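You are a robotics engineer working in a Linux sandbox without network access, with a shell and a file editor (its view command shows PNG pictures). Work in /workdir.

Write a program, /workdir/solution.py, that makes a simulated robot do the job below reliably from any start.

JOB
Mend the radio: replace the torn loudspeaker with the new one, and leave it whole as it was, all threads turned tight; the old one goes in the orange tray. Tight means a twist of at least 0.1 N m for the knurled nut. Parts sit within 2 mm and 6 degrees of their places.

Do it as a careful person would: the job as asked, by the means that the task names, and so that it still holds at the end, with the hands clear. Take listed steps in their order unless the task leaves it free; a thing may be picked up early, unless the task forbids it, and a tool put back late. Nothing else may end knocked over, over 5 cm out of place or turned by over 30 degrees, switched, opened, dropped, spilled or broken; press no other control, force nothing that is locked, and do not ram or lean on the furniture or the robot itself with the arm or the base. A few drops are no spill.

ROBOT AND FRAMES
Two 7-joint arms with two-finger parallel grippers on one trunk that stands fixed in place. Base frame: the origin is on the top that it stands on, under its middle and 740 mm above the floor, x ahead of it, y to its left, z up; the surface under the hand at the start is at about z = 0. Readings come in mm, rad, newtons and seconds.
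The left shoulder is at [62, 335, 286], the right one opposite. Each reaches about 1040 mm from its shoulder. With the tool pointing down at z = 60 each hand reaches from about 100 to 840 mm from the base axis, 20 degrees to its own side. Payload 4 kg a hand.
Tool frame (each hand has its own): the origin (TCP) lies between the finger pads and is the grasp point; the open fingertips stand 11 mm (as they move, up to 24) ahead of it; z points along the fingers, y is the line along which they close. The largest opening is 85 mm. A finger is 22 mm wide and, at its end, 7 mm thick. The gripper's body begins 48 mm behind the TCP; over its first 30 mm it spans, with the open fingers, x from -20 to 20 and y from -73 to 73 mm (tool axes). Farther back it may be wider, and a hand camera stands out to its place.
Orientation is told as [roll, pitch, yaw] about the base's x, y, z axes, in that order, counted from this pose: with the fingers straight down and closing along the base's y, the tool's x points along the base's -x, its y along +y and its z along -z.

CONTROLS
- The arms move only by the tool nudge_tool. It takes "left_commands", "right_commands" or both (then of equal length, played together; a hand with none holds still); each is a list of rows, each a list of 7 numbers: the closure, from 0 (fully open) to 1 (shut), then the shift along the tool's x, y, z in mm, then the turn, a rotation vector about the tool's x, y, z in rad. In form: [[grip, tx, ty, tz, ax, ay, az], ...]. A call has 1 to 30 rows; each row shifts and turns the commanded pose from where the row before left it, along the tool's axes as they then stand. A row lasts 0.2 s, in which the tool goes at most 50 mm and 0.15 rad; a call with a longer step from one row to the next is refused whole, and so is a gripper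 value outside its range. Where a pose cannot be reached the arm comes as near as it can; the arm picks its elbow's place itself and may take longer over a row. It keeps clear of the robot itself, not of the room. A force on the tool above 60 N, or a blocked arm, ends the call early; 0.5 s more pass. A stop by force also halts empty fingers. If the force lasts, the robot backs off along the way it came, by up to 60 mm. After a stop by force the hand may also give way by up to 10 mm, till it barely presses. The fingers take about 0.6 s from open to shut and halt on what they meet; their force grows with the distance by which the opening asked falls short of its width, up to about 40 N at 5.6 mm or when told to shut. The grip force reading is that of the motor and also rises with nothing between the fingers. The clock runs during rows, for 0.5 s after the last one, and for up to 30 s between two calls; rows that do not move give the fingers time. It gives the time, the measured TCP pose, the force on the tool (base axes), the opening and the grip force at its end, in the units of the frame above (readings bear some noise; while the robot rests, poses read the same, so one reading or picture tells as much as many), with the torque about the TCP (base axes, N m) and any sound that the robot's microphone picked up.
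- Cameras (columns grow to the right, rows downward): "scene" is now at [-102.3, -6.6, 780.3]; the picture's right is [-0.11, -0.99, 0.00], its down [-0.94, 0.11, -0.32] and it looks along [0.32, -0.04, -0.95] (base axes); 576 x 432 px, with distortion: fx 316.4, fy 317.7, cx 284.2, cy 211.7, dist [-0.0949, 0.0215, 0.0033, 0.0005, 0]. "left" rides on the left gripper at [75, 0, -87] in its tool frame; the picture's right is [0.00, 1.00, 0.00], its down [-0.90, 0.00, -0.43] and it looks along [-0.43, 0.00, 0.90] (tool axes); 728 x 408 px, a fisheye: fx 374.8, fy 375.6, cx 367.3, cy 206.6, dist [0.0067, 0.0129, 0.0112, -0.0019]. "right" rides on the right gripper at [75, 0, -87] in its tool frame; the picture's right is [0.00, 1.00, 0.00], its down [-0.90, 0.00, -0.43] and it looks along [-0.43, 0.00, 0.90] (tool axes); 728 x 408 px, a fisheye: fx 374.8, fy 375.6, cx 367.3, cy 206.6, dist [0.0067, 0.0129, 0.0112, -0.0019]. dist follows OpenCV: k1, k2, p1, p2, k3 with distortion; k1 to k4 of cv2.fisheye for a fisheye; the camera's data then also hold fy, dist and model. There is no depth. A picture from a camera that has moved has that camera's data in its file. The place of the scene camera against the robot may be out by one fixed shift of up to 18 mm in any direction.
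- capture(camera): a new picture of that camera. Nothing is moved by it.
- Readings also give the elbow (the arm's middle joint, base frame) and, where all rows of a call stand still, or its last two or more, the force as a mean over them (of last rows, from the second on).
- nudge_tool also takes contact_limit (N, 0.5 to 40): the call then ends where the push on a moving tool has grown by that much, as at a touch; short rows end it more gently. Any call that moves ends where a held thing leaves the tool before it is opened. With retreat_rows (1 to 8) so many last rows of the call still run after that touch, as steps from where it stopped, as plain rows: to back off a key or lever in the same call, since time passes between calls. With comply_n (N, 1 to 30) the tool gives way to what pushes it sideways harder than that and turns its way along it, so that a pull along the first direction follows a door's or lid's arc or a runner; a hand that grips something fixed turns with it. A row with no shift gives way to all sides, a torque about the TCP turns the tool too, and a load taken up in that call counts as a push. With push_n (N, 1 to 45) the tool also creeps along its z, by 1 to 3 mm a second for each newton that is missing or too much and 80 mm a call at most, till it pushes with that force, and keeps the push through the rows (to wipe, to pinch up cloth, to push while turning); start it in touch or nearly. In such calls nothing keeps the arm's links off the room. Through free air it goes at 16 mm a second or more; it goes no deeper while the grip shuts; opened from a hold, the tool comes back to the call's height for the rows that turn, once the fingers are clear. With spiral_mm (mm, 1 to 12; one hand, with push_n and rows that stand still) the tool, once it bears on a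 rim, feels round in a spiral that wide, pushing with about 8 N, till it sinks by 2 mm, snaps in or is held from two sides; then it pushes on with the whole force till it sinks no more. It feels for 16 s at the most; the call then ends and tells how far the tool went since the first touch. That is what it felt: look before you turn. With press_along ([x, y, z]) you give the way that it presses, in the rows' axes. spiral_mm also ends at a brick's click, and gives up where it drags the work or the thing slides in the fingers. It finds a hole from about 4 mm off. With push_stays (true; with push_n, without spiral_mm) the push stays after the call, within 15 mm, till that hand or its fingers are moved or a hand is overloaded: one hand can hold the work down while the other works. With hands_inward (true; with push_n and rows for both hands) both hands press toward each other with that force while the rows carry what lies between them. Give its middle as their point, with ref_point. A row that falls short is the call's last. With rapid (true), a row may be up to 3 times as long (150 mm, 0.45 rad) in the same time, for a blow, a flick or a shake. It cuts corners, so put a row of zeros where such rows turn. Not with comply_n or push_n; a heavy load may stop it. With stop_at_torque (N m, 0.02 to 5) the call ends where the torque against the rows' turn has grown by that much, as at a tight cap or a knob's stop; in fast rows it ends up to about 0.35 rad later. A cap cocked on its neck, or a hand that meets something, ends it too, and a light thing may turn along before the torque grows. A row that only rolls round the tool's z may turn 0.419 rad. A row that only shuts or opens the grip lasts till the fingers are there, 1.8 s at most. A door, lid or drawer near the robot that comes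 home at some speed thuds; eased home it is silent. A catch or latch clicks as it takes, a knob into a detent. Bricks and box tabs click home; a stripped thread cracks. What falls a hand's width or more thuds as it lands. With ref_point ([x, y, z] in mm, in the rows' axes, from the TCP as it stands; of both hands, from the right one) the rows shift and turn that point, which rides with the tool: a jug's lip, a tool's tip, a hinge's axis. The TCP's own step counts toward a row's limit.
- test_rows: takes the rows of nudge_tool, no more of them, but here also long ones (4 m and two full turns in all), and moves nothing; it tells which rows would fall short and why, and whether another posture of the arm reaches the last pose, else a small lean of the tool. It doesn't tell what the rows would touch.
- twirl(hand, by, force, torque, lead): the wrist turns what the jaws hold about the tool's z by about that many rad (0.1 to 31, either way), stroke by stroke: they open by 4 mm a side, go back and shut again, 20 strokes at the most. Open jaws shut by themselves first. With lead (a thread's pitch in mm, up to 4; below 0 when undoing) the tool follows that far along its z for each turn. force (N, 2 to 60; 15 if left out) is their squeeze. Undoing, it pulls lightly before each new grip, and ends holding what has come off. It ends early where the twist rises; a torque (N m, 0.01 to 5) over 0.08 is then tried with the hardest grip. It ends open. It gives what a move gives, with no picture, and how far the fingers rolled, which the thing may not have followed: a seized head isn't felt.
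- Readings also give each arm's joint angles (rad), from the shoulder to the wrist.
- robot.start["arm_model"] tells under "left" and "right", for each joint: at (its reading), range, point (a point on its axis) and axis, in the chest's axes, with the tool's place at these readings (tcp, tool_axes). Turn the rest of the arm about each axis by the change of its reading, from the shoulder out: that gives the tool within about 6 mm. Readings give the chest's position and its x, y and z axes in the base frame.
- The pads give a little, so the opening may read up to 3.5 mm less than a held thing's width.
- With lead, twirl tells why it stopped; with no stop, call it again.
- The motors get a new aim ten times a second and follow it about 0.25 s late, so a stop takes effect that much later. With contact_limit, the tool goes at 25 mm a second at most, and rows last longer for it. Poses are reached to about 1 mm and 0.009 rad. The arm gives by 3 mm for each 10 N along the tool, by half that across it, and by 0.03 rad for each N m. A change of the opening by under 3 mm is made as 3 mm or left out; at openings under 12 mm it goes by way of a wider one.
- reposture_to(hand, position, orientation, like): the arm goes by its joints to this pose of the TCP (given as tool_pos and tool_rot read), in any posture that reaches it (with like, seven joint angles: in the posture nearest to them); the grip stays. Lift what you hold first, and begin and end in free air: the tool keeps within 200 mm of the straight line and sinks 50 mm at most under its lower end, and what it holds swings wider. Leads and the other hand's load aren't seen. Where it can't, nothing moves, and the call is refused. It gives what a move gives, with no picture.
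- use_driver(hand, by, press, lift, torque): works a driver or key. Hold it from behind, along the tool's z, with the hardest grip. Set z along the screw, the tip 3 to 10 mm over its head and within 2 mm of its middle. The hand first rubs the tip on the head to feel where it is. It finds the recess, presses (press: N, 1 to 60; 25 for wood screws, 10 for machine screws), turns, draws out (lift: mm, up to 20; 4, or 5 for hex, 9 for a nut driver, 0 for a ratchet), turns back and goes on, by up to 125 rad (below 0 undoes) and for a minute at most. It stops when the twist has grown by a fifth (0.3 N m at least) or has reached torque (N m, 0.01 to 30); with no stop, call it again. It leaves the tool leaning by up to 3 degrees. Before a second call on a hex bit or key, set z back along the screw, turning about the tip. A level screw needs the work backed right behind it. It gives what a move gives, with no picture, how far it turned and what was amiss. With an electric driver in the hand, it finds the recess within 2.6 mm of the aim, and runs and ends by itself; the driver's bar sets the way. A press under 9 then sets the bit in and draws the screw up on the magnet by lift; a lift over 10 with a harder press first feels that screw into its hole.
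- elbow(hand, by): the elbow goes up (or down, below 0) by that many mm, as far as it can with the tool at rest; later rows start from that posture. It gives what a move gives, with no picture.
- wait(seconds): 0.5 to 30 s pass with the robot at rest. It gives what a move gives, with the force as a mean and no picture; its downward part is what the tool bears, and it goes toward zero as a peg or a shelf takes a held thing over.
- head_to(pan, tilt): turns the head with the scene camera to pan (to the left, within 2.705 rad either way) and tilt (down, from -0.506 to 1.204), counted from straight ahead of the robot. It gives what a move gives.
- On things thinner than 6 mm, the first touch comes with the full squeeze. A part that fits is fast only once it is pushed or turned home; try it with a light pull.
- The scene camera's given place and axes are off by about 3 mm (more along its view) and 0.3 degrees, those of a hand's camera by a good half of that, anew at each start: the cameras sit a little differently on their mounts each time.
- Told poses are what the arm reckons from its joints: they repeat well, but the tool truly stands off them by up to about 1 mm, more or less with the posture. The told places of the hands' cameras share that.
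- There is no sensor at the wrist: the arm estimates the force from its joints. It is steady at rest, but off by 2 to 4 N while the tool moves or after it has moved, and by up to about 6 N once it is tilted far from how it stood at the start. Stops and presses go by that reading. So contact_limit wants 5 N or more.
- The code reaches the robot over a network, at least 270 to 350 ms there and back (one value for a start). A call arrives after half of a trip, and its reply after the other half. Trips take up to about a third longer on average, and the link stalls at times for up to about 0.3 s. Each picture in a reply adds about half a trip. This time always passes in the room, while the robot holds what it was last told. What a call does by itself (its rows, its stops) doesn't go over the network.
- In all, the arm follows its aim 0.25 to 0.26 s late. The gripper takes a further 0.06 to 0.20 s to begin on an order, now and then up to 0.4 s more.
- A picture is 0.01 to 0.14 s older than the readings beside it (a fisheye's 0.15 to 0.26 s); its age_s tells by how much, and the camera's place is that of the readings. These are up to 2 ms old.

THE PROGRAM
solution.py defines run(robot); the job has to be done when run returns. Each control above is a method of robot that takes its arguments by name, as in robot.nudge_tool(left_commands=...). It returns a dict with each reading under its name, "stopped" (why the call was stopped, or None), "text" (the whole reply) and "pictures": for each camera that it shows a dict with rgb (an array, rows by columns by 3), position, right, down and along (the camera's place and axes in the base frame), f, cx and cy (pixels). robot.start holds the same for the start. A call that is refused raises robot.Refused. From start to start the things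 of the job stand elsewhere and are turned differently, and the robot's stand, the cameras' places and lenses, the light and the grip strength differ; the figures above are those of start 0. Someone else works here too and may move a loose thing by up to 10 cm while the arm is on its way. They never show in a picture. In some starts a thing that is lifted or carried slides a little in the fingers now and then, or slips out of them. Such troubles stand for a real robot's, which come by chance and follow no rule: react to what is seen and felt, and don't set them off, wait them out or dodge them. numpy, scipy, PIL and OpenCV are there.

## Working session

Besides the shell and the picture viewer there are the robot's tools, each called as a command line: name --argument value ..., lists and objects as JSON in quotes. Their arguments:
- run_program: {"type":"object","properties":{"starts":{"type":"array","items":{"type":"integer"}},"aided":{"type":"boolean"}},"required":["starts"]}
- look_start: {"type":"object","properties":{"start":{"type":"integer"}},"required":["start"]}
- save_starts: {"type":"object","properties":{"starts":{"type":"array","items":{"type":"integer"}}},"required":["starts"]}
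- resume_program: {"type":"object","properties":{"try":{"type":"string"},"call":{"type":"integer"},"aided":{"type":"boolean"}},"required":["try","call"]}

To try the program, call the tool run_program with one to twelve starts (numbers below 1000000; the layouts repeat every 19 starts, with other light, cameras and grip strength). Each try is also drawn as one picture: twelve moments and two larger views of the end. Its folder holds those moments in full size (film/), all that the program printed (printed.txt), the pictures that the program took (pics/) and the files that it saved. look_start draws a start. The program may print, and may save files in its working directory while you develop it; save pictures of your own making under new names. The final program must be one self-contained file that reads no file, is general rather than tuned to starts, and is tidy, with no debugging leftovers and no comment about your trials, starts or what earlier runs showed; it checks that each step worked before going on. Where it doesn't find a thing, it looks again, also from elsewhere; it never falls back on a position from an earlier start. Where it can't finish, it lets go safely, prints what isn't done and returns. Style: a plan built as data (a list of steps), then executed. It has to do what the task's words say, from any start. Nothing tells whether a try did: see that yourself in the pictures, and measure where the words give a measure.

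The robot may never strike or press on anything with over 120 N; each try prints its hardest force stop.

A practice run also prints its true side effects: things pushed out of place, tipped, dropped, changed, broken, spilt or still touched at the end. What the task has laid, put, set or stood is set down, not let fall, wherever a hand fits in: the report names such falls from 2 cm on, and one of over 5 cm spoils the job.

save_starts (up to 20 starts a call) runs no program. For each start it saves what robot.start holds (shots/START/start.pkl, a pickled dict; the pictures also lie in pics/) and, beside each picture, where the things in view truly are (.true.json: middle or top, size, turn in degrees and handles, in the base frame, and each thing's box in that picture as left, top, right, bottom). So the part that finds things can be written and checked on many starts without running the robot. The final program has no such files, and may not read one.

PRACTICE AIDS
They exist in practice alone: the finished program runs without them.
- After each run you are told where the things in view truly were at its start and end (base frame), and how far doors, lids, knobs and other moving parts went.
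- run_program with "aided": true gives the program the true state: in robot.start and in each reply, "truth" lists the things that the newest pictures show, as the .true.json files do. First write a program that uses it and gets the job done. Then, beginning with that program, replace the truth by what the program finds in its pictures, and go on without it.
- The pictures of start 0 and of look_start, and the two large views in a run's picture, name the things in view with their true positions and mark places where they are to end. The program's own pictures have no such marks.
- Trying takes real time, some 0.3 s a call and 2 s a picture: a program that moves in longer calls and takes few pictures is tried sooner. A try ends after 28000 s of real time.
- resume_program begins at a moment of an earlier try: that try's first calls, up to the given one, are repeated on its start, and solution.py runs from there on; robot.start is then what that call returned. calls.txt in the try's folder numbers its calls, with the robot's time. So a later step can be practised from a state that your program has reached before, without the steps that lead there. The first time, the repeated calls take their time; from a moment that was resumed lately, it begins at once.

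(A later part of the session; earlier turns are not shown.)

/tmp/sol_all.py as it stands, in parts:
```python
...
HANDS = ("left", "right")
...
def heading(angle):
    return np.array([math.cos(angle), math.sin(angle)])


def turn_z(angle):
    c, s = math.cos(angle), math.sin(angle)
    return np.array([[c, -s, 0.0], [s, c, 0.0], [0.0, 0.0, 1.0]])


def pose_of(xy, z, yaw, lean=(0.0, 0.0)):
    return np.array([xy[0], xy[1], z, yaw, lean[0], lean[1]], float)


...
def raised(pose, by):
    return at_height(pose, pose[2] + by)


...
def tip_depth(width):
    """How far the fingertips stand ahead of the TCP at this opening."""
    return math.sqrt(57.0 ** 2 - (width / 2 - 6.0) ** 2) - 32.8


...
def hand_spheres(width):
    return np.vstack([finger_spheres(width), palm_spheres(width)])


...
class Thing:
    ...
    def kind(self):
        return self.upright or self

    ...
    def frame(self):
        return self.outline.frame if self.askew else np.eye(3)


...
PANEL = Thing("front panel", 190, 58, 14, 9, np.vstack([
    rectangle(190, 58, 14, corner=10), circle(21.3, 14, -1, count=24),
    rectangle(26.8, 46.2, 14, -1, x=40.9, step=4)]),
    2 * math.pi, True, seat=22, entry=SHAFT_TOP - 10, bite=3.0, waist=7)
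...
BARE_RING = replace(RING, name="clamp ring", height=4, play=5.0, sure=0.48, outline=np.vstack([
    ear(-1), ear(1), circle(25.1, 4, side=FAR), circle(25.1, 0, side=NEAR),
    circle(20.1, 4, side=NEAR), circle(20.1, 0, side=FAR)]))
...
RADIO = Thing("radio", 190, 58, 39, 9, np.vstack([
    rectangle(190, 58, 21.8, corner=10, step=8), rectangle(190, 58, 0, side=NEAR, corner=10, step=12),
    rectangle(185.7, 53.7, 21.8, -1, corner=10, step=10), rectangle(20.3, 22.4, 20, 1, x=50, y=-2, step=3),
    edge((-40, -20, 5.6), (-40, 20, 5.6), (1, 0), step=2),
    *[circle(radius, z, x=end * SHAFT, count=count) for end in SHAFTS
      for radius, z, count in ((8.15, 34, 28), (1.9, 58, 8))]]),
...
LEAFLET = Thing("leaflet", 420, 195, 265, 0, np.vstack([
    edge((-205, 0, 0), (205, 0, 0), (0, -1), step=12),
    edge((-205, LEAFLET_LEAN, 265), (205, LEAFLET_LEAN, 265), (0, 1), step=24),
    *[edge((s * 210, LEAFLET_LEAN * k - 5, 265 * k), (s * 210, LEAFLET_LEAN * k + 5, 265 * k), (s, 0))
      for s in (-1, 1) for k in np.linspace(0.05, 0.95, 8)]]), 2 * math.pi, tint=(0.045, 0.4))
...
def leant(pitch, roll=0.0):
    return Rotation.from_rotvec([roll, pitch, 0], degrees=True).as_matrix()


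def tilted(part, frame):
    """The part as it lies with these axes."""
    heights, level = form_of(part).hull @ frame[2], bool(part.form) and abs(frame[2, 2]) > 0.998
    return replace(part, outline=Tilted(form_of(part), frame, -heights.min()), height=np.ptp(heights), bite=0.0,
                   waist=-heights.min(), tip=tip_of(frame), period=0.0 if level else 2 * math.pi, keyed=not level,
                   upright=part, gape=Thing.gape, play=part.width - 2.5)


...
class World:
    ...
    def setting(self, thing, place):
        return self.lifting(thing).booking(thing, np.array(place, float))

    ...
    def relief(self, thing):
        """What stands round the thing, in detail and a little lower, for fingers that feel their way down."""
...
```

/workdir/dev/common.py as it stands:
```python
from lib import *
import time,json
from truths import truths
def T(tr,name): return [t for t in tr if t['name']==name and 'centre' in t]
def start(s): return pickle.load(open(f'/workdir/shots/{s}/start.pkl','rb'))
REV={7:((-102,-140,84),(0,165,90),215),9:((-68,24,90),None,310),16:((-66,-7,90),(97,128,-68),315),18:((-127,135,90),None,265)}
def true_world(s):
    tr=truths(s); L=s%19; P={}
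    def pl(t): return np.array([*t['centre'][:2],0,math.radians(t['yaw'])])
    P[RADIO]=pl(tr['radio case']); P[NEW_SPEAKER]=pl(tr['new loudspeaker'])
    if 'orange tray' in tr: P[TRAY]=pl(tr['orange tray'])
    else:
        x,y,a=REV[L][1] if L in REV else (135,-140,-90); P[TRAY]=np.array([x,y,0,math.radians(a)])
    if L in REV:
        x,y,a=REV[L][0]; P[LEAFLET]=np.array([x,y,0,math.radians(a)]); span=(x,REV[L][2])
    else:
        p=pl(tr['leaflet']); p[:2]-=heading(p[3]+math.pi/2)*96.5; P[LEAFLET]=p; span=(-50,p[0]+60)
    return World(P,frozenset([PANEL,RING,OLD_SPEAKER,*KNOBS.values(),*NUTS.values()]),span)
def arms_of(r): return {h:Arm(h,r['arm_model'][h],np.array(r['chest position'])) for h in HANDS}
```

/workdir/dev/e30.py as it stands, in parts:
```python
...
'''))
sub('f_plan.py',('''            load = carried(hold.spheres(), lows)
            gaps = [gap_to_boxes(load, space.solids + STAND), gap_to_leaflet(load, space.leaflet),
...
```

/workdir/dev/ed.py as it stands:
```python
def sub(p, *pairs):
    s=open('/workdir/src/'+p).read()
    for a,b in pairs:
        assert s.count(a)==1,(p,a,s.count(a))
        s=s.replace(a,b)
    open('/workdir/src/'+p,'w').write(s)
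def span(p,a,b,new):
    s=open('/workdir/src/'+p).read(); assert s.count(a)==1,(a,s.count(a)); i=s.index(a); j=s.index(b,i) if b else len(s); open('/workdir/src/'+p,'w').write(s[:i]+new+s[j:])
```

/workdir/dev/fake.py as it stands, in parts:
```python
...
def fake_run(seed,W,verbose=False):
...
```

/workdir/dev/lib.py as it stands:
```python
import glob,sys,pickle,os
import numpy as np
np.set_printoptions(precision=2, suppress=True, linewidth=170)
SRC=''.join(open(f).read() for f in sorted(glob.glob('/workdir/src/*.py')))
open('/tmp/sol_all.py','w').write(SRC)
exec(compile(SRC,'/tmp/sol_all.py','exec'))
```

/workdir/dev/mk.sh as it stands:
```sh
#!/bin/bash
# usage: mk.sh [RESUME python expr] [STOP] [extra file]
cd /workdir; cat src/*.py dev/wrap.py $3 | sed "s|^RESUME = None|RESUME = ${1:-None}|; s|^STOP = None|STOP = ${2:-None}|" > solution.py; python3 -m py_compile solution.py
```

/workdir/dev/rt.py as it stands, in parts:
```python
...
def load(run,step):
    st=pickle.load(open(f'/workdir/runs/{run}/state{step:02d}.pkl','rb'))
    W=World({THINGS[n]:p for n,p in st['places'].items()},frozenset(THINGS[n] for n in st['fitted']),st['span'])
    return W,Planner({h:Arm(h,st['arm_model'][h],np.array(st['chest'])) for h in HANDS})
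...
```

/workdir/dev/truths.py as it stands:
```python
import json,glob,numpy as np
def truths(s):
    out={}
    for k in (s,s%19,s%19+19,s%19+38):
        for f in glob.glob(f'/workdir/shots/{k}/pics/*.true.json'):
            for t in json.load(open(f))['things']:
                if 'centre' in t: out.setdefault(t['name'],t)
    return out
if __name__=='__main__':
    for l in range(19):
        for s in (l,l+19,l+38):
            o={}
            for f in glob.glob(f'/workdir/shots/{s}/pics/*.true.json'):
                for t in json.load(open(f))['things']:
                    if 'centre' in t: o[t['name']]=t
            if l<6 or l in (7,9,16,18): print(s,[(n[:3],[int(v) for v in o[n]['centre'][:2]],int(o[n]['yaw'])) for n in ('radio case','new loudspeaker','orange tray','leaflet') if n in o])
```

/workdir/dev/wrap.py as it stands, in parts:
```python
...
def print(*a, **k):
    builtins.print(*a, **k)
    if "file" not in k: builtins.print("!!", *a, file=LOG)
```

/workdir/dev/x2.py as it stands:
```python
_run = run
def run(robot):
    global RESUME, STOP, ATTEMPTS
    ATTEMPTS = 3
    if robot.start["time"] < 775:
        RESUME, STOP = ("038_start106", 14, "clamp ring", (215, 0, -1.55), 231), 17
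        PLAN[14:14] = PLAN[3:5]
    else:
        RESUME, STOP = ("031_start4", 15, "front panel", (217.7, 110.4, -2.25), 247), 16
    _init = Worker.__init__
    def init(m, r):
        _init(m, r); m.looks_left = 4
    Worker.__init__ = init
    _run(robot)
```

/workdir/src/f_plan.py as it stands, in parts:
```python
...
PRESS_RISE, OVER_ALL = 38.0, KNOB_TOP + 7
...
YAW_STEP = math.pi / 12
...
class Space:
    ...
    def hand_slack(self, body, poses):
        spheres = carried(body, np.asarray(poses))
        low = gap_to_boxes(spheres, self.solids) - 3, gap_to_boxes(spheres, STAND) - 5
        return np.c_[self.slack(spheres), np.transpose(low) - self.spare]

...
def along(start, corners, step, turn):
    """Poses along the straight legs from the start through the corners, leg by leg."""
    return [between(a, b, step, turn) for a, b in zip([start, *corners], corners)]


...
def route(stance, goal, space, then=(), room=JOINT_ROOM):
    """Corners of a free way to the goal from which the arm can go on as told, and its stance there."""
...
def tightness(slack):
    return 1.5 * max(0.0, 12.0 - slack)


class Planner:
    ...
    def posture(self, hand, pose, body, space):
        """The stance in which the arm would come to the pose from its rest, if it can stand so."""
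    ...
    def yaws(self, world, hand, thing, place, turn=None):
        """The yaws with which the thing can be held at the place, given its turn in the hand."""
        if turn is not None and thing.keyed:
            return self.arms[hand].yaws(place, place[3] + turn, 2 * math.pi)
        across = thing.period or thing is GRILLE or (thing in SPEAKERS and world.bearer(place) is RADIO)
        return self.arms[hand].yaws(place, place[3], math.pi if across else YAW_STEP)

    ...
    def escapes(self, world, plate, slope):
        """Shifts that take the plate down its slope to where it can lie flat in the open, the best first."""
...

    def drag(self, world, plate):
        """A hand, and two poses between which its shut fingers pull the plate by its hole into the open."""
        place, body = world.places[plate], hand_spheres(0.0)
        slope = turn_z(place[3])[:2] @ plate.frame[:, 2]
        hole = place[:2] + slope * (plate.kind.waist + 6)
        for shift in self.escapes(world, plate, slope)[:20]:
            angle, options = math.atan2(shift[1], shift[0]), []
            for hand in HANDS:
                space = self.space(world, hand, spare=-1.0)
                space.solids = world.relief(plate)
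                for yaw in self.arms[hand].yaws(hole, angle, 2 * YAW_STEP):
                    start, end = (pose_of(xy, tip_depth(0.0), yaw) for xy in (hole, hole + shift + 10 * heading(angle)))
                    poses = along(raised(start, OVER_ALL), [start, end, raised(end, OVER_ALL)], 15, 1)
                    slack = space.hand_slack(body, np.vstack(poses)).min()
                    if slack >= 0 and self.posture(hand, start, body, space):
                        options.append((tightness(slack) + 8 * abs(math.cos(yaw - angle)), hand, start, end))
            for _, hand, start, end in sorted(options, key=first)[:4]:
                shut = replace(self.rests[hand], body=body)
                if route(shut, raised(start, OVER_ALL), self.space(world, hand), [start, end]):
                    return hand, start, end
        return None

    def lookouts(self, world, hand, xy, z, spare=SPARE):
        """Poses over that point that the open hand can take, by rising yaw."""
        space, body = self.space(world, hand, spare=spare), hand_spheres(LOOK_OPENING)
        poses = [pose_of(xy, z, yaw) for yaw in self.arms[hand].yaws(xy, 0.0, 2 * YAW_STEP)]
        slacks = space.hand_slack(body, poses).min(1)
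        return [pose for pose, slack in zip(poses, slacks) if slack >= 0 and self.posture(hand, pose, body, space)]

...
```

```bash
cd /workdir; ls -la --time-style=full-iso runs/ | tail -4; ls -la --time-style=full-iso runs/040_start106 | head -20; cut -c1-220 runs/040_start106/log.txt | tail -22; cat /tmp/rb1.txt | tail -10
```

```text
drwxr-xr-x  4 agent agent  4096 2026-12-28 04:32:46.327177709 +0000 038_start107
drwxr-xr-x  4 agent agent  4096 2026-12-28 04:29:36.315169694 +0000 038_start108
drwxr-xr-x  4 agent agent  4096 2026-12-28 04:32:14.891176383 +0000 038_start109
drwxr-xr-x  4 agent agent  4096 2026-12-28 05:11:45.023276351 +0000 040_start106
total 4236
drwxr-xr-x  4 agent agent    4096 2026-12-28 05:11:45.023276351 +0000 .
drwxr-xr-x 91 agent agent    4096 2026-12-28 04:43:26.087204693 +0000 ..
-rw-r--r--  1 agent agent    5371 1970-01-01 00:00:00.000000000 +0000 calls.txt
drwxr-xr-x  2 agent agent    4096 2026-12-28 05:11:45.019276351 +0000 film
-rw-r--r--  1 agent agent 1198060 1970-01-01 00:00:00.000000000 +0000 film.png
-rw-r--r--  1 agent agent    3801 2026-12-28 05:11:08.747274821 +0000 log.txt
drwxr-xr-x  2 agent agent    4096 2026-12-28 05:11:02.555876799 +0000 pics
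-rw-r--r--  1 agent agent     457 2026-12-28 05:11:08.747274821 +0000 printed.txt
-rw-r--r--  1 agent agent  128699 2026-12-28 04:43:26.091923805 +0000 solution.py
-rw-r--r--  1 agent agent    6290 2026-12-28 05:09:47.398248402 +0000 state14.pkl
-rw-r--r--  1 agent agent  492200 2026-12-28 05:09:52.649945398 +0000 v233.pkl
-rw-r--r--  1 agent agent  502952 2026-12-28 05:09:57.525770116 +0000 v235.pkl
-rw-r--r--  1 agent agent  480024 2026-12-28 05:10:01.191031688 +0000 v237.pkl
-rw-r--r--  1 agent agent  492110 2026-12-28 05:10:53.575273976 +0000 v239.pkl
-rw-r--r--  1 agent agent  502293 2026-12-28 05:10:57.944016480 +0000 v241.pkl
-rw-r--r--  1 agent agent  479460 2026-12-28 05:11:02.575168773 +0000 v243.pkl
233 capture right case 227,0 z0 y-88 | loudspeaker 227,0 z4 y-48 | ring 188,-1 z-2 y-93 TILT37 | grille 247,-150 z0 y-120 | panel 140,132 z0 y-90 | nut 37,-196 z0 y-163 | knob 231,134 z0 y180 | knob 215,195 z0 y-119 | lo
234 t772 nudge r 12r  [215.7 60.2 165.4 0.00 -0.00 -1.57] F[1.3 1.1 1.2] Mz-0.02 w70.0 q[ 0.6  0.6 -0.9  1.8  0.5  1.  -0.1] 
235 capture right case 227,0 z0 y-88 | loudspeaker 227,0 z4 y-48 | ring 188,-1 z-2 y-93 TILT37 | grille 247,-150 z0 y-120 | panel 140,132 z0 y-90 | nut 37,-196 z0 y-163 | knob 231,134 z0 y180 | nut 68,180 z0 y98 | knob 2
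236 t776 nudge r 12r  [155.4 -0.0 166.5 0.00 0.00 0.00] F[1.2 1.1 1.5] Mz0.01 w70.0 q[ 0.4  0.7 -1.4  2.   0.8  1.1  1. ] 
237 capture right case 227,0 z0 y-88 | loudspeaker 227,0 z4 y-48 | ring 188,-1 z-2 y-93 TILT37 | grille 247,-150 z0 y-120 | panel 140,132 z0 y-90 | nut 37,-196 z0 y-163 | knob 231,134 z0 y180 | nut 68,180 z0 y98 | knob 2
    attitudes clamp ring x1 at [215.0 0.0 0.0 -1.55] 6s: [228.2 1.0 26.4] tip 5 yaw -88 score 0.36 | [190.1 -0.2 16.5] tip 14 yaw -95 score 0.36 | [230.8 2.7 27.0] tip 7 yaw -40 score 0.31
    attitudes clamp ring x8 at [215.0 0.0 0.0 -1.55] 22s: [190.1 -0.5 18.1] tip 37 yaw 87 score 0.52 | [231.4 1.4 26.6] tip 23 yaw 92 score 0.34 | [235.0 0.5 31.6] tip 30 yaw 111 score 0.33
238 t811 nudge r 23r  [249.5 -0.2 164.0 -0.01 -0.01 3.14] F[-1.5 -0.7 0.7] Mz-0.05 w70.0 q[ 0.7  0.4 -0.5  1.9  0.2  0.9 -1.3] 
239 capture right case 227,0 z0 y-88 | loudspeaker 227,0 z4 y-48 | ring 188,-1 z-2 y-93 TILT37 | grille 247,-150 z0 y-120 | panel 140,132 z0 y-90 | nut 37,-196 z0 y-163 | knob 231,134 z0 y180 | knob 215,195 z0 y-119 | lo
240 t814 nudge r 12r  [189.8 58.8 164.3 0.00 -0.00 -1.56] F[1.8 -1.0 0.0] Mz-0.05 w70.0 q[ 0.6  0.6 -0.9  1.8  0.5  1.  -0.2] 
241 capture right case 227,0 z0 y-88 | loudspeaker 227,0 z4 y-48 | ring 188,-1 z-2 y-93 TILT37 | grille 247,-150 z0 y-120 | panel 140,132 z0 y-90 | nut 37,-196 z0 y-163 | knob 231,134 z0 y180 | nut 68,180 z0 y98 | knob 2
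242 t818 nudge r 12r  [130.5 -0.2 165.8 -0.00 0.00 -0.00] F[0.9 1.7 0.6] Mz-0.08 w70.0 q[ 0.5  0.7 -1.4  2.   0.8  1.1  0.9] 
243 capture right case 227,0 z0 y-88 | loudspeaker 227,0 z4 y-48 | ring 188,-1 z-2 y-93 TILT37 | grille 247,-150 z0 y-120 | panel 140,132 z0 y-90 | nut 37,-196 z0 y-163 | knob 231,134 z0 y180 | nut 68,180 z0 y98 | knob 2
    suspect clamp ring: [189.9 -0.6 18.4] tip 37 yaw 87 score 0.54
!! found clamp ring [189.9 -0.6 18.4] tip 37 yaw 87 score 0.54 as tip 37 askew True at [189.9 -0.6 1.7 -1.62]
!! While trying to true up the left hand's camera: no hand can carry the clamp ring from where it is.
244 t820 nudge r 2r  [130.3 -0.1 239.8 0.00 0.00 -0.00] F[-0.2 0.3 0.2] Mz0.01 w30.0 q[ 0.3  0.6 -1.6  1.9  0.7  1.3  1. ] 
245 t825 repos r 0r  [359.8 -320.4 419.9 0.00 -0.01 -2.62] F[-0.7 0.1 0.4] Mz-0.09 w30.0 q[-0.1 -0.  -0.1  1.5  0.   1.6  0.5] 
!! While trying to true up the left hand's camera: no hand can carry the clamp ring from where it is.
!! While trying to true up the left hand's camera: no hand can carry the clamp ring from where it is.
    shifts {'left': '[0.0 0.0 0.0]', 'right': '[0.0 0.0 0.0]', 'scene': '[0.0 0.0 0.0]'} [227.0 0.0 0.0 -1.54]
!! FAILED at 14 true up the left hand's camera call 245
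5 ['206,0(1s)', '206,0(1s)', '206,0(1s)', '206,0(1s)', '198,0(1s)', '214,0(1s)']
6 ['214,0(1s)', '214,0(1s)', '206,24(1s)', '206,12(1s)', '214,0(1s)', '214,0(1s)']
8 ['home(1s)', 'home(1s)', 'home(1s)', 'home(1s)', 'home(1s)', 'home(1s)']
10 ['198,24(1s)', '198,24(1s)', '206,24(1s)', '198,24(1s)', '206,24(1s)', '198,24(1s)']
11 ['222,0(1s)', '214,12(1s)', '214,12(1s)', '214,0(1s)', '214,0(1s)', '214,12(1s)']
12 ['214,60(1s)', '214,60(1s)', '214,60(1s)', '214,60(1s)', '230,48(1s)', '222,60(1s)']
13 ['home(1s)', 'home(1s)', 'home(1s)', 'home(1s)', 'home(1s)', 'home(1s)']
14 ['222,0(1s)', '214,0(1s)', '214,0(1s)', '222,0(1s)', '222,0(1s)', '222,0(1s)']
15 ['254,-96(2s)', '254,-96(2s)', '246,-96(2s)', '254,-96(1s)', '262,-96(1s)', '254,-96(1s)']
17 ['214,0(1s)', '222,0(1s)', '222,0(1s)', '222,0(1s)', '214,0(1s)', '222,0(1s)']
```

```bash
cd /workdir/dev && cat > e31.py <<'EOF'
from ed import *
span('f_plan.py','    def drag(self, world, plate):','    def lookouts(','''    def drag(self, world, plate):
        """A hand, and two poses between which its shut fingers pull the plate by its hole into the open."""
        place, body = world.places[plate], hand_spheres(0.0)
        slope = turn_z(place[3])[:2] @ plate.frame[:, 2]
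        spaces = {hand: self.space(world, hand, spare=-2.5) for hand in HANDS}
        for space in spaces.values():
            space.solids = world.relief(plate)
        for out, shift in itertools.product((5, 9, 13), self.escapes(world, plate, slope)[:20]):
            hole = place[:2] + slope * (plate.kind.waist + out)
            angle, options = math.atan2(shift[1], shift[0]), []
            for hand, space in spaces.items():
                for yaw in self.arms[hand].yaws(hole, place[3], 2 * YAW_STEP):
                    start, end = (pose_of(xy, tip_depth(0.0), yaw) for xy in (hole, hole + shift + 10 * heading(angle)))
                    poses = along(raised(start, OVER_ALL), [start, end, raised(end, OVER_ALL)], 15, 1)
                    slack = space.hand_slack(body, np.vstack(poses)).min()
                    if slack >= 0 and self.posture(hand, start, body, space):
                        options.append((tightness(slack) + 12 * abs(heading(yaw) @ slope), hand, start, end))
            for _, hand, start, end in sorted(options, key=first)[:4]:
                shut = replace(self.rests[hand], body=body)
                if route(shut, raised(start, OVER_ALL), self.space(world, hand), [start, end]):
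                    return hand, start, end
        return None

''')
EOF
cat > t106.py <<'EOF'
from common import *
import rt
W,P=rt.load('038_start106',14)
for x in (187,188,189.9,191.5,193):
  ring=tilted(BARE_RING,leant(0,37)); w=W.setting(ring,(x,-0.6,1.7,-1.62)); t=time.time()
  print(x,len(P.escapes(w,ring,turn_z(-1.62)[:2]@ring.frame[:,2])),P.drag(w,ring),round(time.time()-t,1))
W,P=rt.load('031_start4',15)
for r in (40,-40):
  p=tilted(PANEL,leant(0,r)); w=W.setting(p,(230.6,102.5,0,-2.48)); t=time.time(); sl=turn_z(-2.48)[:2]@p.frame[:,2]
  print(r,sl,P.escapes(w,p,sl)[:3],P.drag(w,p),round(time.time()-t,1))
EOF
python3 t106.py; python3 e31.py; python3 t106.py
```

```text
187 12 ('left', array([182.19,  -0.36,  23.88,   1.83,   0.  ,   0.  ]), array([143.3 , -39.25,  23.88,   1.83,   0.  ,   0.  ])) 0.1
188 12 ('left', array([183.19,  -0.36,  23.88,   3.14,   0.  ,   0.  ]), array([155.69, -47.99,  23.88,   3.14,   0.  ,   0.  ])) 0.2
189.9 12 None 0.2
191.5 12 None 0.2
193 11 None 0.2
40 [-0.39  0.51] [array([-19.41,  72.44]), array([-37.5 ,  64.95]), array([-53.03,  53.03])] ('right', array([225.47, 109.09,  23.88,  -2.88,   0.  ,   0.  ]), array([203.47, 191.2 ,  23.88,  -2.88,   0.  ,   0.  ])) 0.4
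-40 [ 0.39 -0.51] [] None 0.0
187 12 ('right', array([182.79,  -0.39,  23.88,  -2.67,   0.  ,   0.  ]), array([135.16, -27.89,  23.88,  -2.67,   0.  ,   0.  ])) 0.1
188 12 ('right', array([183.79,  -0.39,  23.88,  -2.67,   0.  ,   0.  ]), array([136.16, -27.89,  23.88,  -2.67,   0.  ,   0.  ])) 0.1
189.9 12 ('left', array([183.29,  -0.27,  23.88,   2.05,   0.  ,   0.  ]), array([135.66, -27.77,  23.88,   2.05,   0.  ,   0.  ])) 0.3
191.5 12 ('left', array([184.89,  -0.27,  23.88,   3.09,   0.  ,   0.  ]), array([146.  , -39.17,  23.88,   3.09,   0.  ,   0.  ])) 0.3
193 11 ('left', array([183.98,  -0.16,  23.88,   3.09,   0.  ,   0.  ]), array([145.09, -39.05,  23.88,   3.09,   0.  ,   0.  ])) 0.5
40 [-0.39  0.51] [array([-19.41,  72.44]), array([-37.5 ,  64.95]), array([-53.03,  53.03])] ('right', array([225.86, 108.59,  23.88,  -2.48,   0.  ,   0.  ]), array([203.86, 190.69,  23.88,  -2.48,   0.  ,   0.  ])) 0.4
-40 [ 0.39 -0.51] [] None 0.0
```

```bash
cd /workdir/dev && ./mk.sh None None dev/x2.py; (nice python3 fake.py 0 1 7 9 16 18 10 12 > /tmp/fake1.txt 2>&1 &)
```

```text
(no output)
```

resume_program --try "038_start106" --call 231 --aided true

```text
start 106: the program ran to its end; ended at 1044 s after 90 calls; force stops 0; side effects: none; picture: runs/041_start106/film.png
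truly, at the start (base frame, mm): radio case middle [149.0, 77.0, 29.0], turned -125.0 degrees; new loudspeaker middle [166.0, 300.0, 12.0], turned 23.0 degrees; speaker grille middle [149.0, 77.0, 34.0], turned -125.0 degrees; radio front panel middle [149.0, 77.0, 29.0], turned -125.0 degrees; knurled nut middle [189.0, 134.0, 40.0], turned -125.0 degrees; radio knob middle [189.0, 134.0, 56.0], turned -125.0 degrees; knurled nut middle [109.0, 19.0, 40.0], turned -125.0 degrees; radio knob middle [109.0, 19.0, 56.0], turned -125.0 degrees; orange tray top [130.0, -140.0, 4.0], turned -90.0 degrees; leaflet middle [378.0, 47.0, 133.0], turned -85.0 degrees; orange tray middle [130.0, -140.0, 13.0], turned -90.0 degrees
truly, at the end (base frame, mm): radio case middle [227.0, 0.0, 29.0], turned -88.0 degrees; new loudspeaker middle [227.0, 0.0, 16.0], turned -48.0 degrees; clamp ring middle [227.0, 0.0, 29.0], turned -88.0 degrees; speaker grille middle [228.0, 0.0, 34.0], turned 153.0 degrees; radio front panel middle [140.0, 132.0, 7.0], turned -90.0 degrees; knurled nut middle [37.0, -196.0, 4.0], turned -163.0 degrees; radio knob middle [231.0, 134.0, 8.0], turned 180.0 degrees; knurled nut middle [68.0, 180.0, 4.0], turned 98.0 degrees; radio knob middle [215.0, 195.0, 8.0], turned -119.0 degrees; torn loudspeaker middle [130.0, -150.0, 16.0], turned -86.0 degrees; orange tray top [131.0, -149.0, 4.0], turned -87.0 degrees; leaflet middle [378.0, 47.0, 133.0], turned -85.0 degrees; orange tray middle [131.0, -149.0, 13.0], turned -87.0 degrees
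found clamp ring [189.9 -0.6 18.4] tip 37 yaw -93 score 0.55 as tip 37 askew True at [189.9 -0.6 1.8 -1.62]
found clamp ring [107.7 -42.0 3.0] tip 1 yaw -85 score 0.61 as tip 0 askew False at [107.7 -42.0 0.0 -1.48]
```

```bash
cd /workdir; grep -v "^    see\|attitudes" runs/041_start106/log.txt | sed -n 16,50p | cut -c1-260; cat /tmp/fake1.txt
```

```text
244 t821 nudge r 2r  [130.1 -0.9 240.0 0.00 0.00 -0.00] F[-0.2 -0.5 0.8] Mz-0.02 w30.0 q[ 0.3  0.6 -1.6  1.9  0.6  1.3  1. ] 
245 t826 repos r 0r  [360.1 -320.0 420.0 0.00 0.00 -2.62] F[1.3 0.8 -0.5] Mz0.05 w30.0 q[-0.1 -0.  -0.1  1.5 -0.   1.6  0.5] 
246 t830 nudge l 13r  [186.0 -0.5 95.0 -0.00 0.00 2.05] F[-0.9 -1.0 2.0] Mz-0.09 w0.0 q[ 0.8  0.5 -0.5  2.1  0.4  0.6 -0.5] 
247 t835 nudge l 20r {'contact_limit': 6.0} [182.9 -0.5 23.8 -0.00 0.00 2.05] F[-1.0 -2.2 2.0] Mz-0.18 w0.0 q[ 1.   0.7 -0.3  2.2  0.5  0.4 -0.6] ["stopped in row 20 (left hand): the force on the tool changed by as much as was asked; the commanded pose now lie
248 t839 nudge l 14r {'contact_limit': 10.0} [135.1 -27.8 25.0 0.00 -0.00 2.05] F[-0.8 -0.6 1.6] Mz-0.07 w0.0 q[ 1.1  0.7 -0.3  2.1  0.5  0.4 -0.7] 
249 t841 nudge l 2r  [134.7 -28.2 95.2 0.00 0.00 2.05] F[-0.8 -0.7 -0.1] Mz0.14 w0.0 q[ 1.   0.5 -0.5  2.1  0.4  0.6 -0.6] 
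250 t843 nudge l 4r  [135.5 -29.6 240.0 0.00 -0.00 2.05] F[-1.9 -0.7 1.6] Mz-0.11 w30.0 q[ 0.9  0.3 -0.6  1.8  0.2  1.1 -0.4] 
251 t846 repos l 0r  [359.9 320.3 420.6 0.00 0.00 2.62] F[0.0 -2.6 0.5] Mz-0.24 w30.0 q[ 0.  -0.  -0.   1.5  0.   1.6  0.5] 
252 t850 nudge r 11r  [201.3 -27.3 164.6 0.00 0.00 3.14] F[0.8 1.1 0.6] Mz-0.06 w70.0 q[ 0.7  0.3 -0.5  2.1  0.2  0.8 -1.3] 
253 capture right case 227,0 z0 y-88 | loudspeaker 227,0 z4 y-48 | ring 106,-43 z0 y-85 | grille 247,-150 z0 y-120 | panel 140,132 z0 y-90 | nut 37,-196 z0 y-163 | knob 231,134 z0 y180 | nut 68,180 z0 y98 | knob 215,195 z0 y-119 | loudspeaker 129,-141 z4 y-90 
254 t853 nudge r 12r  [141.6 32.7 164.4 0.00 -0.00 -1.57] F[0.8 -0.8 1.4] Mz-0.08 w70.0 q[ 0.7  0.5 -0.9  1.9  0.5  0.9 -0.3] 
255 capture right case 227,0 z0 y-88 | loudspeaker 227,0 z4 y-48 | ring 106,-43 z0 y-85 | grille 247,-150 z0 y-120 | panel 140,132 z0 y-90 | nut 37,-196 z0 y-163 | knob 231,134 z0 y180 | nut 68,180 z0 y98 | knob 215,195 z0 y-119 | loudspeaker 129,-141 z4 y-90 
256 t858 nudge r 15r  [142.2 -28.0 165.2 0.01 0.00 0.52] F[-0.3 2.7 1.3] Mz0.05 w70.0 q[ 0.3  0.8 -1.5  2.1  0.8  1.2  1.4] 
257 capture right case 227,0 z0 y-88 | loudspeaker 227,0 z4 y-48 | ring 106,-43 z0 y-85 | grille 247,-150 z0 y-120 | panel 140,132 z0 y-90 | nut 37,-196 z0 y-163 | knob 231,134 z0 y180 | nut 68,180 z0 y98 | knob 215,195 z0 y-119 | loudspeaker 129,-141 z4 y-90 
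258 t895 nudge r 27r  [168.4 -41.9 164.6 -0.00 -0.00 3.13] F[-1.4 1.3 -0.7] Mz-0.12 w70.0 q[ 0.7  0.3 -0.6  2.1  0.2  0.8 -1.4] 
259 capture right case 227,0 z0 y-88 | loudspeaker 227,0 z4 y-48 | ring 106,-43 z0 y-85 | grille 247,-150 z0 y-120 | panel 140,132 z0 y-90 | nut 37,-196 z0 y-163 | knob 231,134 z0 y180 | nut 68,180 z0 y98 | knob 215,195 z0 y-119 | loudspeaker 129,-141 z4 y-90 
260 t896 elbow r 0r  [168.4 -42.0 164.5 0.00 -0.00 3.13] F[-1.5 1.3 -0.6] Mz-0.11 w70.0 q[ 0.7  0.3 -0.6  2.1  0.2  0.8 -1.4] ['right hand out of reach, approached as far as the arm can: row 1']
261 t898 nudge r 2r  [168.3 -41.5 240.2 0.00 0.00 3.14] F[0.1 1.5 -1.3] Mz-0.07 w30.0 q[ 0.7  0.1 -0.6  2.   0.1  1.1 -1.3] 
262 t904 repos r 0r  [360.2 -320.3 420.2 0.00 0.00 -2.62] F[0.1 2.7 1.2] Mz-0.07 w30.0 q[-0.  -0.  -0.1  1.5 -0.   1.6  0.5] 
263 t908 nudge r 17r  [108.0 -102.2 165.7 -0.00 0.01 1.57] F[-1.0 -0.5 1.0] Mz-0.08 w70.0 q[-0.6 -0.4 -1.5  2.3 -0.5  0.9 -2.2] 
264 capture right case 227,0 z0 y-88 | loudspeaker 227,0 z4 y-48 | ring 106,-43 z0 y-85 | grille 247,-150 z0 y-120 | panel 140,132 z0 y-90 | nut 37,-196 z0 y-163 | knob 231,134 z0 y180 | nut 68,180 z0 y98 | knob 215,195 z0 y-119 | loudspeaker 129,-141 z4 y-90 
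265 t914 nudge r 23r  [167.7 19.3 165.4 -0.01 0.01 -1.56] F[-1.0 0.6 -0.2] Mz-0.03 w70.0 q[-1.5 -0.4 -2.6  2.  -0.3  0.9  0.6] 
266 capture right case 227,0 z0 y-88 | loudspeaker 227,0 z4 y-48 | ring 106,-43 z0 y-85 | grille 247,-150 z0 y-120 | panel 140,132 z0 y-90 | nut 37,-196 z0 y-163 | knob 231,134 z0 y180 | nut 68,180 z0 y98 | knob 215,195 z0 y-119 | loudspeaker 129,-141 z4 y-90 
    suspect clamp ring: [107.7 -42.0 3.0] tip 1 yaw -85 score 0.61
!! found clamp ring [107.7 -42.0 3.0] tip 1 yaw -85 score 0.61 as tip 0 askew False at [107.7 -42.0 0.0 -1.48]
267 t916 nudge r 2r  [167.0 18.3 240.1 0.01 0.00 -1.57] F[1.1 1.5 -1.4] Mz-0.08 w30.0 q[-1.5 -0.2 -2.6  1.8 -0.1  1.1  0.5] 
268 t924 repos r 0r  [359.9 -320.6 420.4 -0.00 0.00 -2.62] F[-0.7 2.5 0.0] Mz-0.04 w30.0 q[-0.2 -0.  -0.2  1.5 -0.   1.6  0.5] 
269 t928 nudge l 12r  [224.9 -0.1 107.9 0.00 0.00 3.14] F[0.7 -1.3 1.3] Mz-0.04 w70.0 q[ 0.8  0.5 -0.4  2.   0.3  0.7 -1.4] 
270 capture left case 227,0 z0 y-88 | loudspeaker 227,0 z4 y-48 | ring 106,-43 z0 y-85 | grille 247,-150 z0 y-120 | panel 140,132 z0 y-90 | nut 37,-196 z0 y-163 | knob 231,134 z0 y180 | nut 68,180 z0 y98 | knob 215,195 z0 y-119 | loudspeaker 129,-141 z4 y-90 |
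271 t932 nudge l 12r  [227.0 0.1 108.4 -0.00 -0.00 1.57] F[-0.3 -1.2 2.0] Mz0.14 w70.0 q[ 0.5  0.6 -0.8  2.   0.6  0.8 -0.1] 
272 capture left case 227,0 z0 y-88 | loudspeaker 227,0 z4 y-48 | ring 106,-43 z0 y-85 | grille 247,-150 z0 y-120 | panel 140,132 z0 y-90 | nut 37,-196 z0 y-163 | knob 231,134 z0 y180 | nut 68,180 z0 y98 | knob 215,195 z0 y-119 | loudspeaker 129,-141 z4 y-90 |
273 t936 nudge l 12r  [227.8 0.5 108.5 0.00 0.00 -0.01] F[0.0 -2.3 0.2] Mz-0.10 w70.0 q[ 0.3  0.8 -1.2  2.   0.9  1.   1.2] 
274 capture left case 227,0 z0 y-88 | loudspeaker 227,0 z4 y-48 | ring 106,-43 z0 y-85 | grille 247,-150 z0 y-120 | panel 140,132 z0 y-90 | nut 37,-196 z0 y-163 | knob 231,134 z0 y180 | nut 68,180 z0 y98 | knob 215,195 z0 y-119 | loudspeaker 129,-141 z4 y-90 |
    shifts {'left': '[-0.9 -0.8 -0.7]', 'right': '[0.0 0.0 0.0]', 'scene': '[0.0 0.0 0.0]'} [226.8 0.7 0.0 -1.53]
== 15 true up the right hand's camera (after call 274, t 936)
0 ok  sim 896 calls 270 pics 40 cpu 12 {'room': 0.15, 'rep': 23.0}
1 ok  sim 929 calls 288 pics 46 cpu 13 {'room': 0.11, 'rep': 23.0}
7 ok  sim 941 calls 287 pics 46 cpu 12 {'room': 0.19, 'rep': 22.0}
9 ok  sim 916 calls 289 pics 46 cpu 16 {'room': 0.07, 'rep': 24.0, 'elb': 1.0}
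16 ok  sim 897 calls 286 pics 46 cpu 13 {'room': 0.1, 'rep': 20.0}
18 ok  sim 923 calls 286 pics 46 cpu 13 {'room': 0.08, 'rep': 21.0, 'elb': 1.0}
10 ok  sim 948 calls 292 pics 48 cpu 12 {'room': 0.08, 'rep': 19.0}
12 ok  sim 944 calls 296 pics 48 cpu 10 {'room': 0.07, 'rep': 23.0}
```

```bash
cd /workdir; sed -n '/== 16/,$p' runs/041_start106/log.txt | sed -E 's/ q\[[^]]*\]//; s/case 227,0 z0 y-88 \| //; s/\| (nut|knob|panel) [^|]*//g' | cut -c1-230 | head -48
```

```text
== 16 put back the clamp ring with the grille (after call 282, t 954)
283 t957 nudge r 4r  [225.4 0.7 239.6 0.00 0.00 -0.53] F[-0.8 0.5 -0.3] Mz-0.07 w30.0 
284 t962 repos r 0r  [359.8 -320.6 420.4 0.00 0.01 -2.62] F[1.2 1.7 0.1] Mz-0.03 w30.0 
285 t966 nudge l 18r  [226.2 -300.5 163.8 -0.00 -0.00 1.57] F[0.6 -1.5 0.2] Mz-0.13 w70.0 
286 capture left loudspeaker 227,0 z4 y-48 | ring 106,-43 z0 y-85 | grille 247,-150 z0 y-120 | loudspeaker 129,-141 z4 y-90 | tray 130,-140 z0 y-90
    see grille r9 guess [247.0 -150.0 0.0 0.00] -> [246.6 -148.8 0.0 0.00] (0.0) score 0.77 seen 1.00
    see radio r9 guess [228.7 1.1 0.0 -1.53] -> [226.1 1.5 0.0 -1.52] (-87.0) score 0.56 seen 0.39
    see orange tray r9 guess [130.0 -140.0 0.0 -1.57] -> [134.9 -139.5 0.0 -1.56] (-89.6) score 0.51 seen 0.36
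287 t970 nudge l 8r  [110.6 -63.6 62.8 -0.00 -0.45 1.66] F[-0.7 -2.6 0.3] Mz-0.01 w62.7 
288 capture left loudspeaker 227,0 z4 y-48 | ring 106,-43 z0 y-85 | grille 247,-150 z0 y-120 | loudspeaker 129,-141 z4 y-90 | tray 130,-140 z0 y-90
    see clamp ring r9 guess [107.7 -42.0 0.0 -1.48] -> [105.9 -42.8 0.0 -1.48] (-84.8) score 0.68 seen 0.63
    see front panel r9 guess [140.0 132.0 0.0 -1.57] -> [139.4 131.7 0.0 -1.57] (-89.9) score 0.63 seen 0.90
    see radio r9 guess [228.7 1.1 0.0 -1.53] -> [227.1 1.2 0.0 -1.53] (-87.9) score 0.59 seen 0.37
    see orange tray r9 guess [130.0 -140.0 0.0 -1.57] -> [129.4 -139.7 0.0 -1.57] (-90.0) score 0.42 seen 0.24
    see grille r9 guess [247.0 -150.0 0.0 0.00] -> [240.0 -146.8 0.0 0.00] (0.0) score 0.50 seen 0.08
    see grille r30 guess [247.0 -150.0 0.0 0.00] -> [216.9 -123.1 0.0 0.00] (0.0) score 0.14 seen 0.58
    see grille r120 guess [247.0 -150.0 0.0 0.00] -> [219.4 -123.1 0.0 0.00] (0.0) score 0.12 seen 0.58
    see tuning nut r9 guess [37.0 -196.0 0.0 0.00] -> [37.0 -196.0 0.0 0.00] (0.0) score 0.00 seen 0.00
    see tuning nut r30 guess [37.0 -196.0 0.0 0.00] -> [37.0 -196.0 0.0 0.00] (0.0) score 0.00 seen 0.00
    see tuning nut r120 guess [37.0 -196.0 0.0 0.00] -> [73.3 -93.0 0.0 0.00] (0.0) score 0.25 seen 0.61
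289 t974 nudge l 13r {'contact_limit': 6.0} [105.1 -46.1 21.9 0.01 -0.45 1.66] F[-2.3 -1.2 0.5] Mz0.08 w62.7 
290 t976 nudge l 1r  [105.8 -47.0 23.8 0.00 -0.45 1.67] F[-1.3 -1.3 3.2] Mz0.06 w50.4 
291 t979 nudge l 10r {'contact_limit': 16.0} [106.9 -65.5 61.0 0.00 -0.45 1.67] F[-1.2 -1.8 -0.2] Mz-0.06 w50.4 
292 t984 nudge l 18r  [248.8 -239.1 61.5 -0.01 -0.46 3.14] F[0.1 -1.8 0.7] Mz-0.13 w50.4 
293 capture left loudspeaker 227,0 z4 y-48 | ring 244,-239 z38 y0 | grille 247,-150 z0 y-120 | loudspeaker 130,-150 z4 y-86 | tray 131,-149 z0 y-87
    see grille r9 guess [247.0 -150.0 0.0 0.00] -> [246.5 -149.3 0.0 0.00] (0.0) score 0.68 seen 1.00
    see orange tray r9 guess [130.0 -140.0 0.0 -1.57] -> [139.3 -147.3 0.0 -1.52] (-86.9) score 0.56 seen 0.41
    see radio r9 guess [228.7 1.1 0.0 -1.53] -> [226.9 1.5 0.0 -1.54] (-88.3) score 0.56 seen 0.37
294 t989 nudge l 17r {'contact_limit': 6.0} [228.8 -240.4 23.9 0.00 -0.45 -3.14] F[-0.6 -1.8 2.4] Mz-0.23 w50.4 ["stopped in row 16 (left hand): the force on the tool changed by as much as was asked; the commanded pose now lies on
295 t990 nudge l 1r  [228.9 -240.4 23.8 0.00 -0.45 -3.14] F[-0.5 -1.9 2.0] Mz-0.23 w62.4 
296 t991 nudge l 2r  [248.7 -239.6 63.1 0.00 -0.45 -3.14] F[-0.6 -1.8 0.0] Mz-0.04 w62.4 
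297 t993 nudge l 4r  [224.4 -241.1 60.1 0.00 0.00 -3.14] F[-0.2 -0.3 0.6] Mz-0.17 w62.4 
298 capture left loudspeaker 227,0 z4 y-48 | ring 225,-240 z0 y0 | grille 247,-150 z0 y-120 | loudspeaker 130,-150 z4 y-86 | tray 131,-149 z0 y-87
    see clamp ring r9 guess [224.6 -240.4 0.0 0.00] -> [224.2 -239.7 0.0 -0.00] (-0.0) score 0.59 seen 1.00
    see grille r9 guess [247.0 -150.0 0.0 0.00] -> [246.6 -149.4 0.0 0.00] (0.0) score 0.79 seen 1.00
    see radio r9 guess [228.7 1.1 0.0 -1.53] -> [226.8 1.3 0.0 -1.53] (-87.9) score 0.58 seen 0.38
    see orange tray r9 guess [130.0 -140.0 0.0 -1.57] -> [136.7 -147.3 0.0 -1.52] (-86.9) score 0.60 seen 0.28
299 t998 nudge l 14r {'contact_limit': 6.0} [223.8 -239.4 18.5 0.00 0.00 -3.14] F[-0.6 -1.4 3.4] Mz-0.09 w62.4 
300 t1000 nudge l 4r {'push_n': 4.0} [224.2 -240.6 20.9 0.00 0.00 3.13] F[-0.9 -2.7 4.2] Mz-0.07 w50.4 
301 t1001 nudge l 1r  [224.2 -240.6 20.9 0.00 0.00 3.13] F[-0.9 -2.7 4.3] Mz-0.06 w50.4 
302 t1004 nudge l 9r {'contact_limit': 16.0} [223.6 -239.3 58.2 0.00 0.00 3.13] F[-1.4 -3.3 -0.1] Mz-0.16 w50.4 
303 t1008 nudge l 15r  [229.0 1.2 92.6 0.00 -0.00 1.61] F[0.2 -3.0 1.7] Mz-0.01 w50.4 
304 capture left loudspeaker 227,0 z4 y-48 | ring 229,0 z71 y-87 | grille 247,-150 z0 y-120 | loudspeaker 130,-150 z4 y-86 | tray 131,-149 z0 y-87
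    see clamp ring r6 guess [229.0 1.2 71.7 -1.53] -> [228.5 0.4 71.7 -1.52] (-87.4) score 0.72 seen 0.94
    see radio r9 guess [228.7 1.1 0.0 -1.53] -> [226.8 0.6 0.0 -1.53] (-87.7) score 0.87 seen 0.39
305 t1009 nudge l 1r  [226.8 0.8 92.4 0.00 -0.00 1.61] F[0.3 -2.5 1.3] Mz-0.03 w50.4 
306 t1012 nudge l 10r {'contact_limit': 6.0} [227.3 2.2 59.5 0.00 0.01 1.60] F[-0.9 -1.8 1.7] Mz0.05 w50.4 
307 t1015 nudge l 12r {'contact_limit': 6.0} [227.2 0.6 48.0 -0.01 -0.00 1.61] F[-1.2 -1.5 1.9] Mz-0.04 w50.4 ["stopped in row 11 (left hand): the force on the tool changed by as much as was asked; the commanded pose now lies on t
```

```bash
cd /workdir/dev && cat > fn.py <<'EOF'
"""whole fake job under noise"""
from common import *
import fake
seed=int(sys.argv[1]); rng=np.random.default_rng(seed)
for k,L in enumerate(map(int,sys.argv[2:])):
    s=L+19*((k+seed)%3); W=true_world(s); sh=np.r_[rng.normal(0,2,2),0,0]
    pl={t:p+sh*(t is not RADIO)+np.r_[rng.normal(0,{LEAFLET:3}.get(t,1.5),2),0,rng.normal(0,0.01)] for t,p in W.places.items()}
    lx=pl[LEAFLET][0]
    span=(lx-40,W.span[1]-rng.uniform(6,20)) if L in REV else (W.span[0]+rng.uniform(0,15),lx+40)
    print(L,np.round(span),fake.fake_run(s,replace(W,places=pl,span=span)),flush=True)
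EOF
(timeout 130 python3 fn.py 1 7 7 7 7 7 7 > /tmp/fa.txt 2>&1 &) ; timeout 130 python3 fn.py 2 7 7 18 18 15 3 16 > /tmp/fb.txt 2>&1; sleep 3; cat /tmp/fa.txt /tmp/fb.txt
```

```text
7 [-140.  205.] ok  sim 944 calls 287 pics 46 cpu 12 {'room': 0.16, 'rep': 22.0}
7 [-141.  195.] ok  sim 950 calls 287 pics 46 cpu 13 {'room': 0.17, 'rep': 22.0}
7 [-146.  197.] ok  sim 943 calls 287 pics 46 cpu 11 {'room': 0.17, 'rep': 22.0}
7 [-145.  202.] ok  sim 944 calls 287 pics 46 cpu 12 {'room': 0.16, 'rep': 22.0}
7 [-139.  201.] ok  sim 949 calls 287 pics 46 cpu 13 {'room': 0.17, 'rep': 22.0}
7 [-139.  205.] ok  sim 943 calls 287 pics 46 cpu 12 {'room': 0.18, 'rep': 22.0}
7 [-143.  203.] ok  sim 945 calls 287 pics 46 cpu 11 {'room': 0.17, 'rep': 22.0}
7 [-136.  208.] ok  sim 938 calls 287 pics 46 cpu 11 {'room': 0.18, 'rep': 22.0}
18 [-160.  249.] ok  sim 910 calls 286 pics 46 cpu 14 {'room': 0.1, 'rep': 21.0}
18 [-158.  256.] ok  sim 930 calls 286 pics 46 cpu 14 {'room': 0.1, 'rep': 21.0}
15 [-42. 351.] ok  sim 929 calls 288 pics 46 cpu 11 {'room': 0.05, 'rep': 22.0}
3 [-43. 309.] ok  sim 929 calls 287 pics 46 cpu 18 {'room': 0.06, 'rep': 21.0, 'elb': 2.0}
16 [-104.  308.] ok  sim 910 calls 287 pics 46 cpu 14 {'room': 0.1, 'rep': 20.0}
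```

```bash
cd /workdir/dev && cat mv.py | head -40
```

```text
"""things that moved between two pictures, by the truth"""
from sh import *
import glob
for run in sys.argv[1:]:
    last={}; out=[]
    for f in sorted(glob.glob(rundir(run)+'/v*.pkl')):
        n=int(f[-7:-4]); tr=pickle.load(open(f,'rb'))['truth']
        for name in {t['name'] for t in tr}:
            ts=[t for t in tr if t['name']==name]
            if name in ('knurled nut','radio knob') and len(ts)<2: continue
            for i,t in enumerate(ts):
                k=(name,i); p=np.r_[t['centre'][:2],t['foot_top_z'][0]]
                if k in last and math.dist(p[:2],last[k][:2])>9 and p[2]<5 and last[k][2]<5 and abs(p[2]-last[k][2])<2: out.append(f"{n}:{name.split()[-1]} {last[k][:2].astype(int)}->{p[:2].astype(int)}")
                if t['tilt']>4 and (k not in last or math.dist(p,last[k])>2): out.append(f"{n}:{name.split()[-1]} TILT{t['tilt']:.0f} z{p[2]:.0f}")
                last[k]=p
    print(run,'; '.join(o for o in out if 'loudspeaker' not in o or 'TILT' in o or True)[:420])
```

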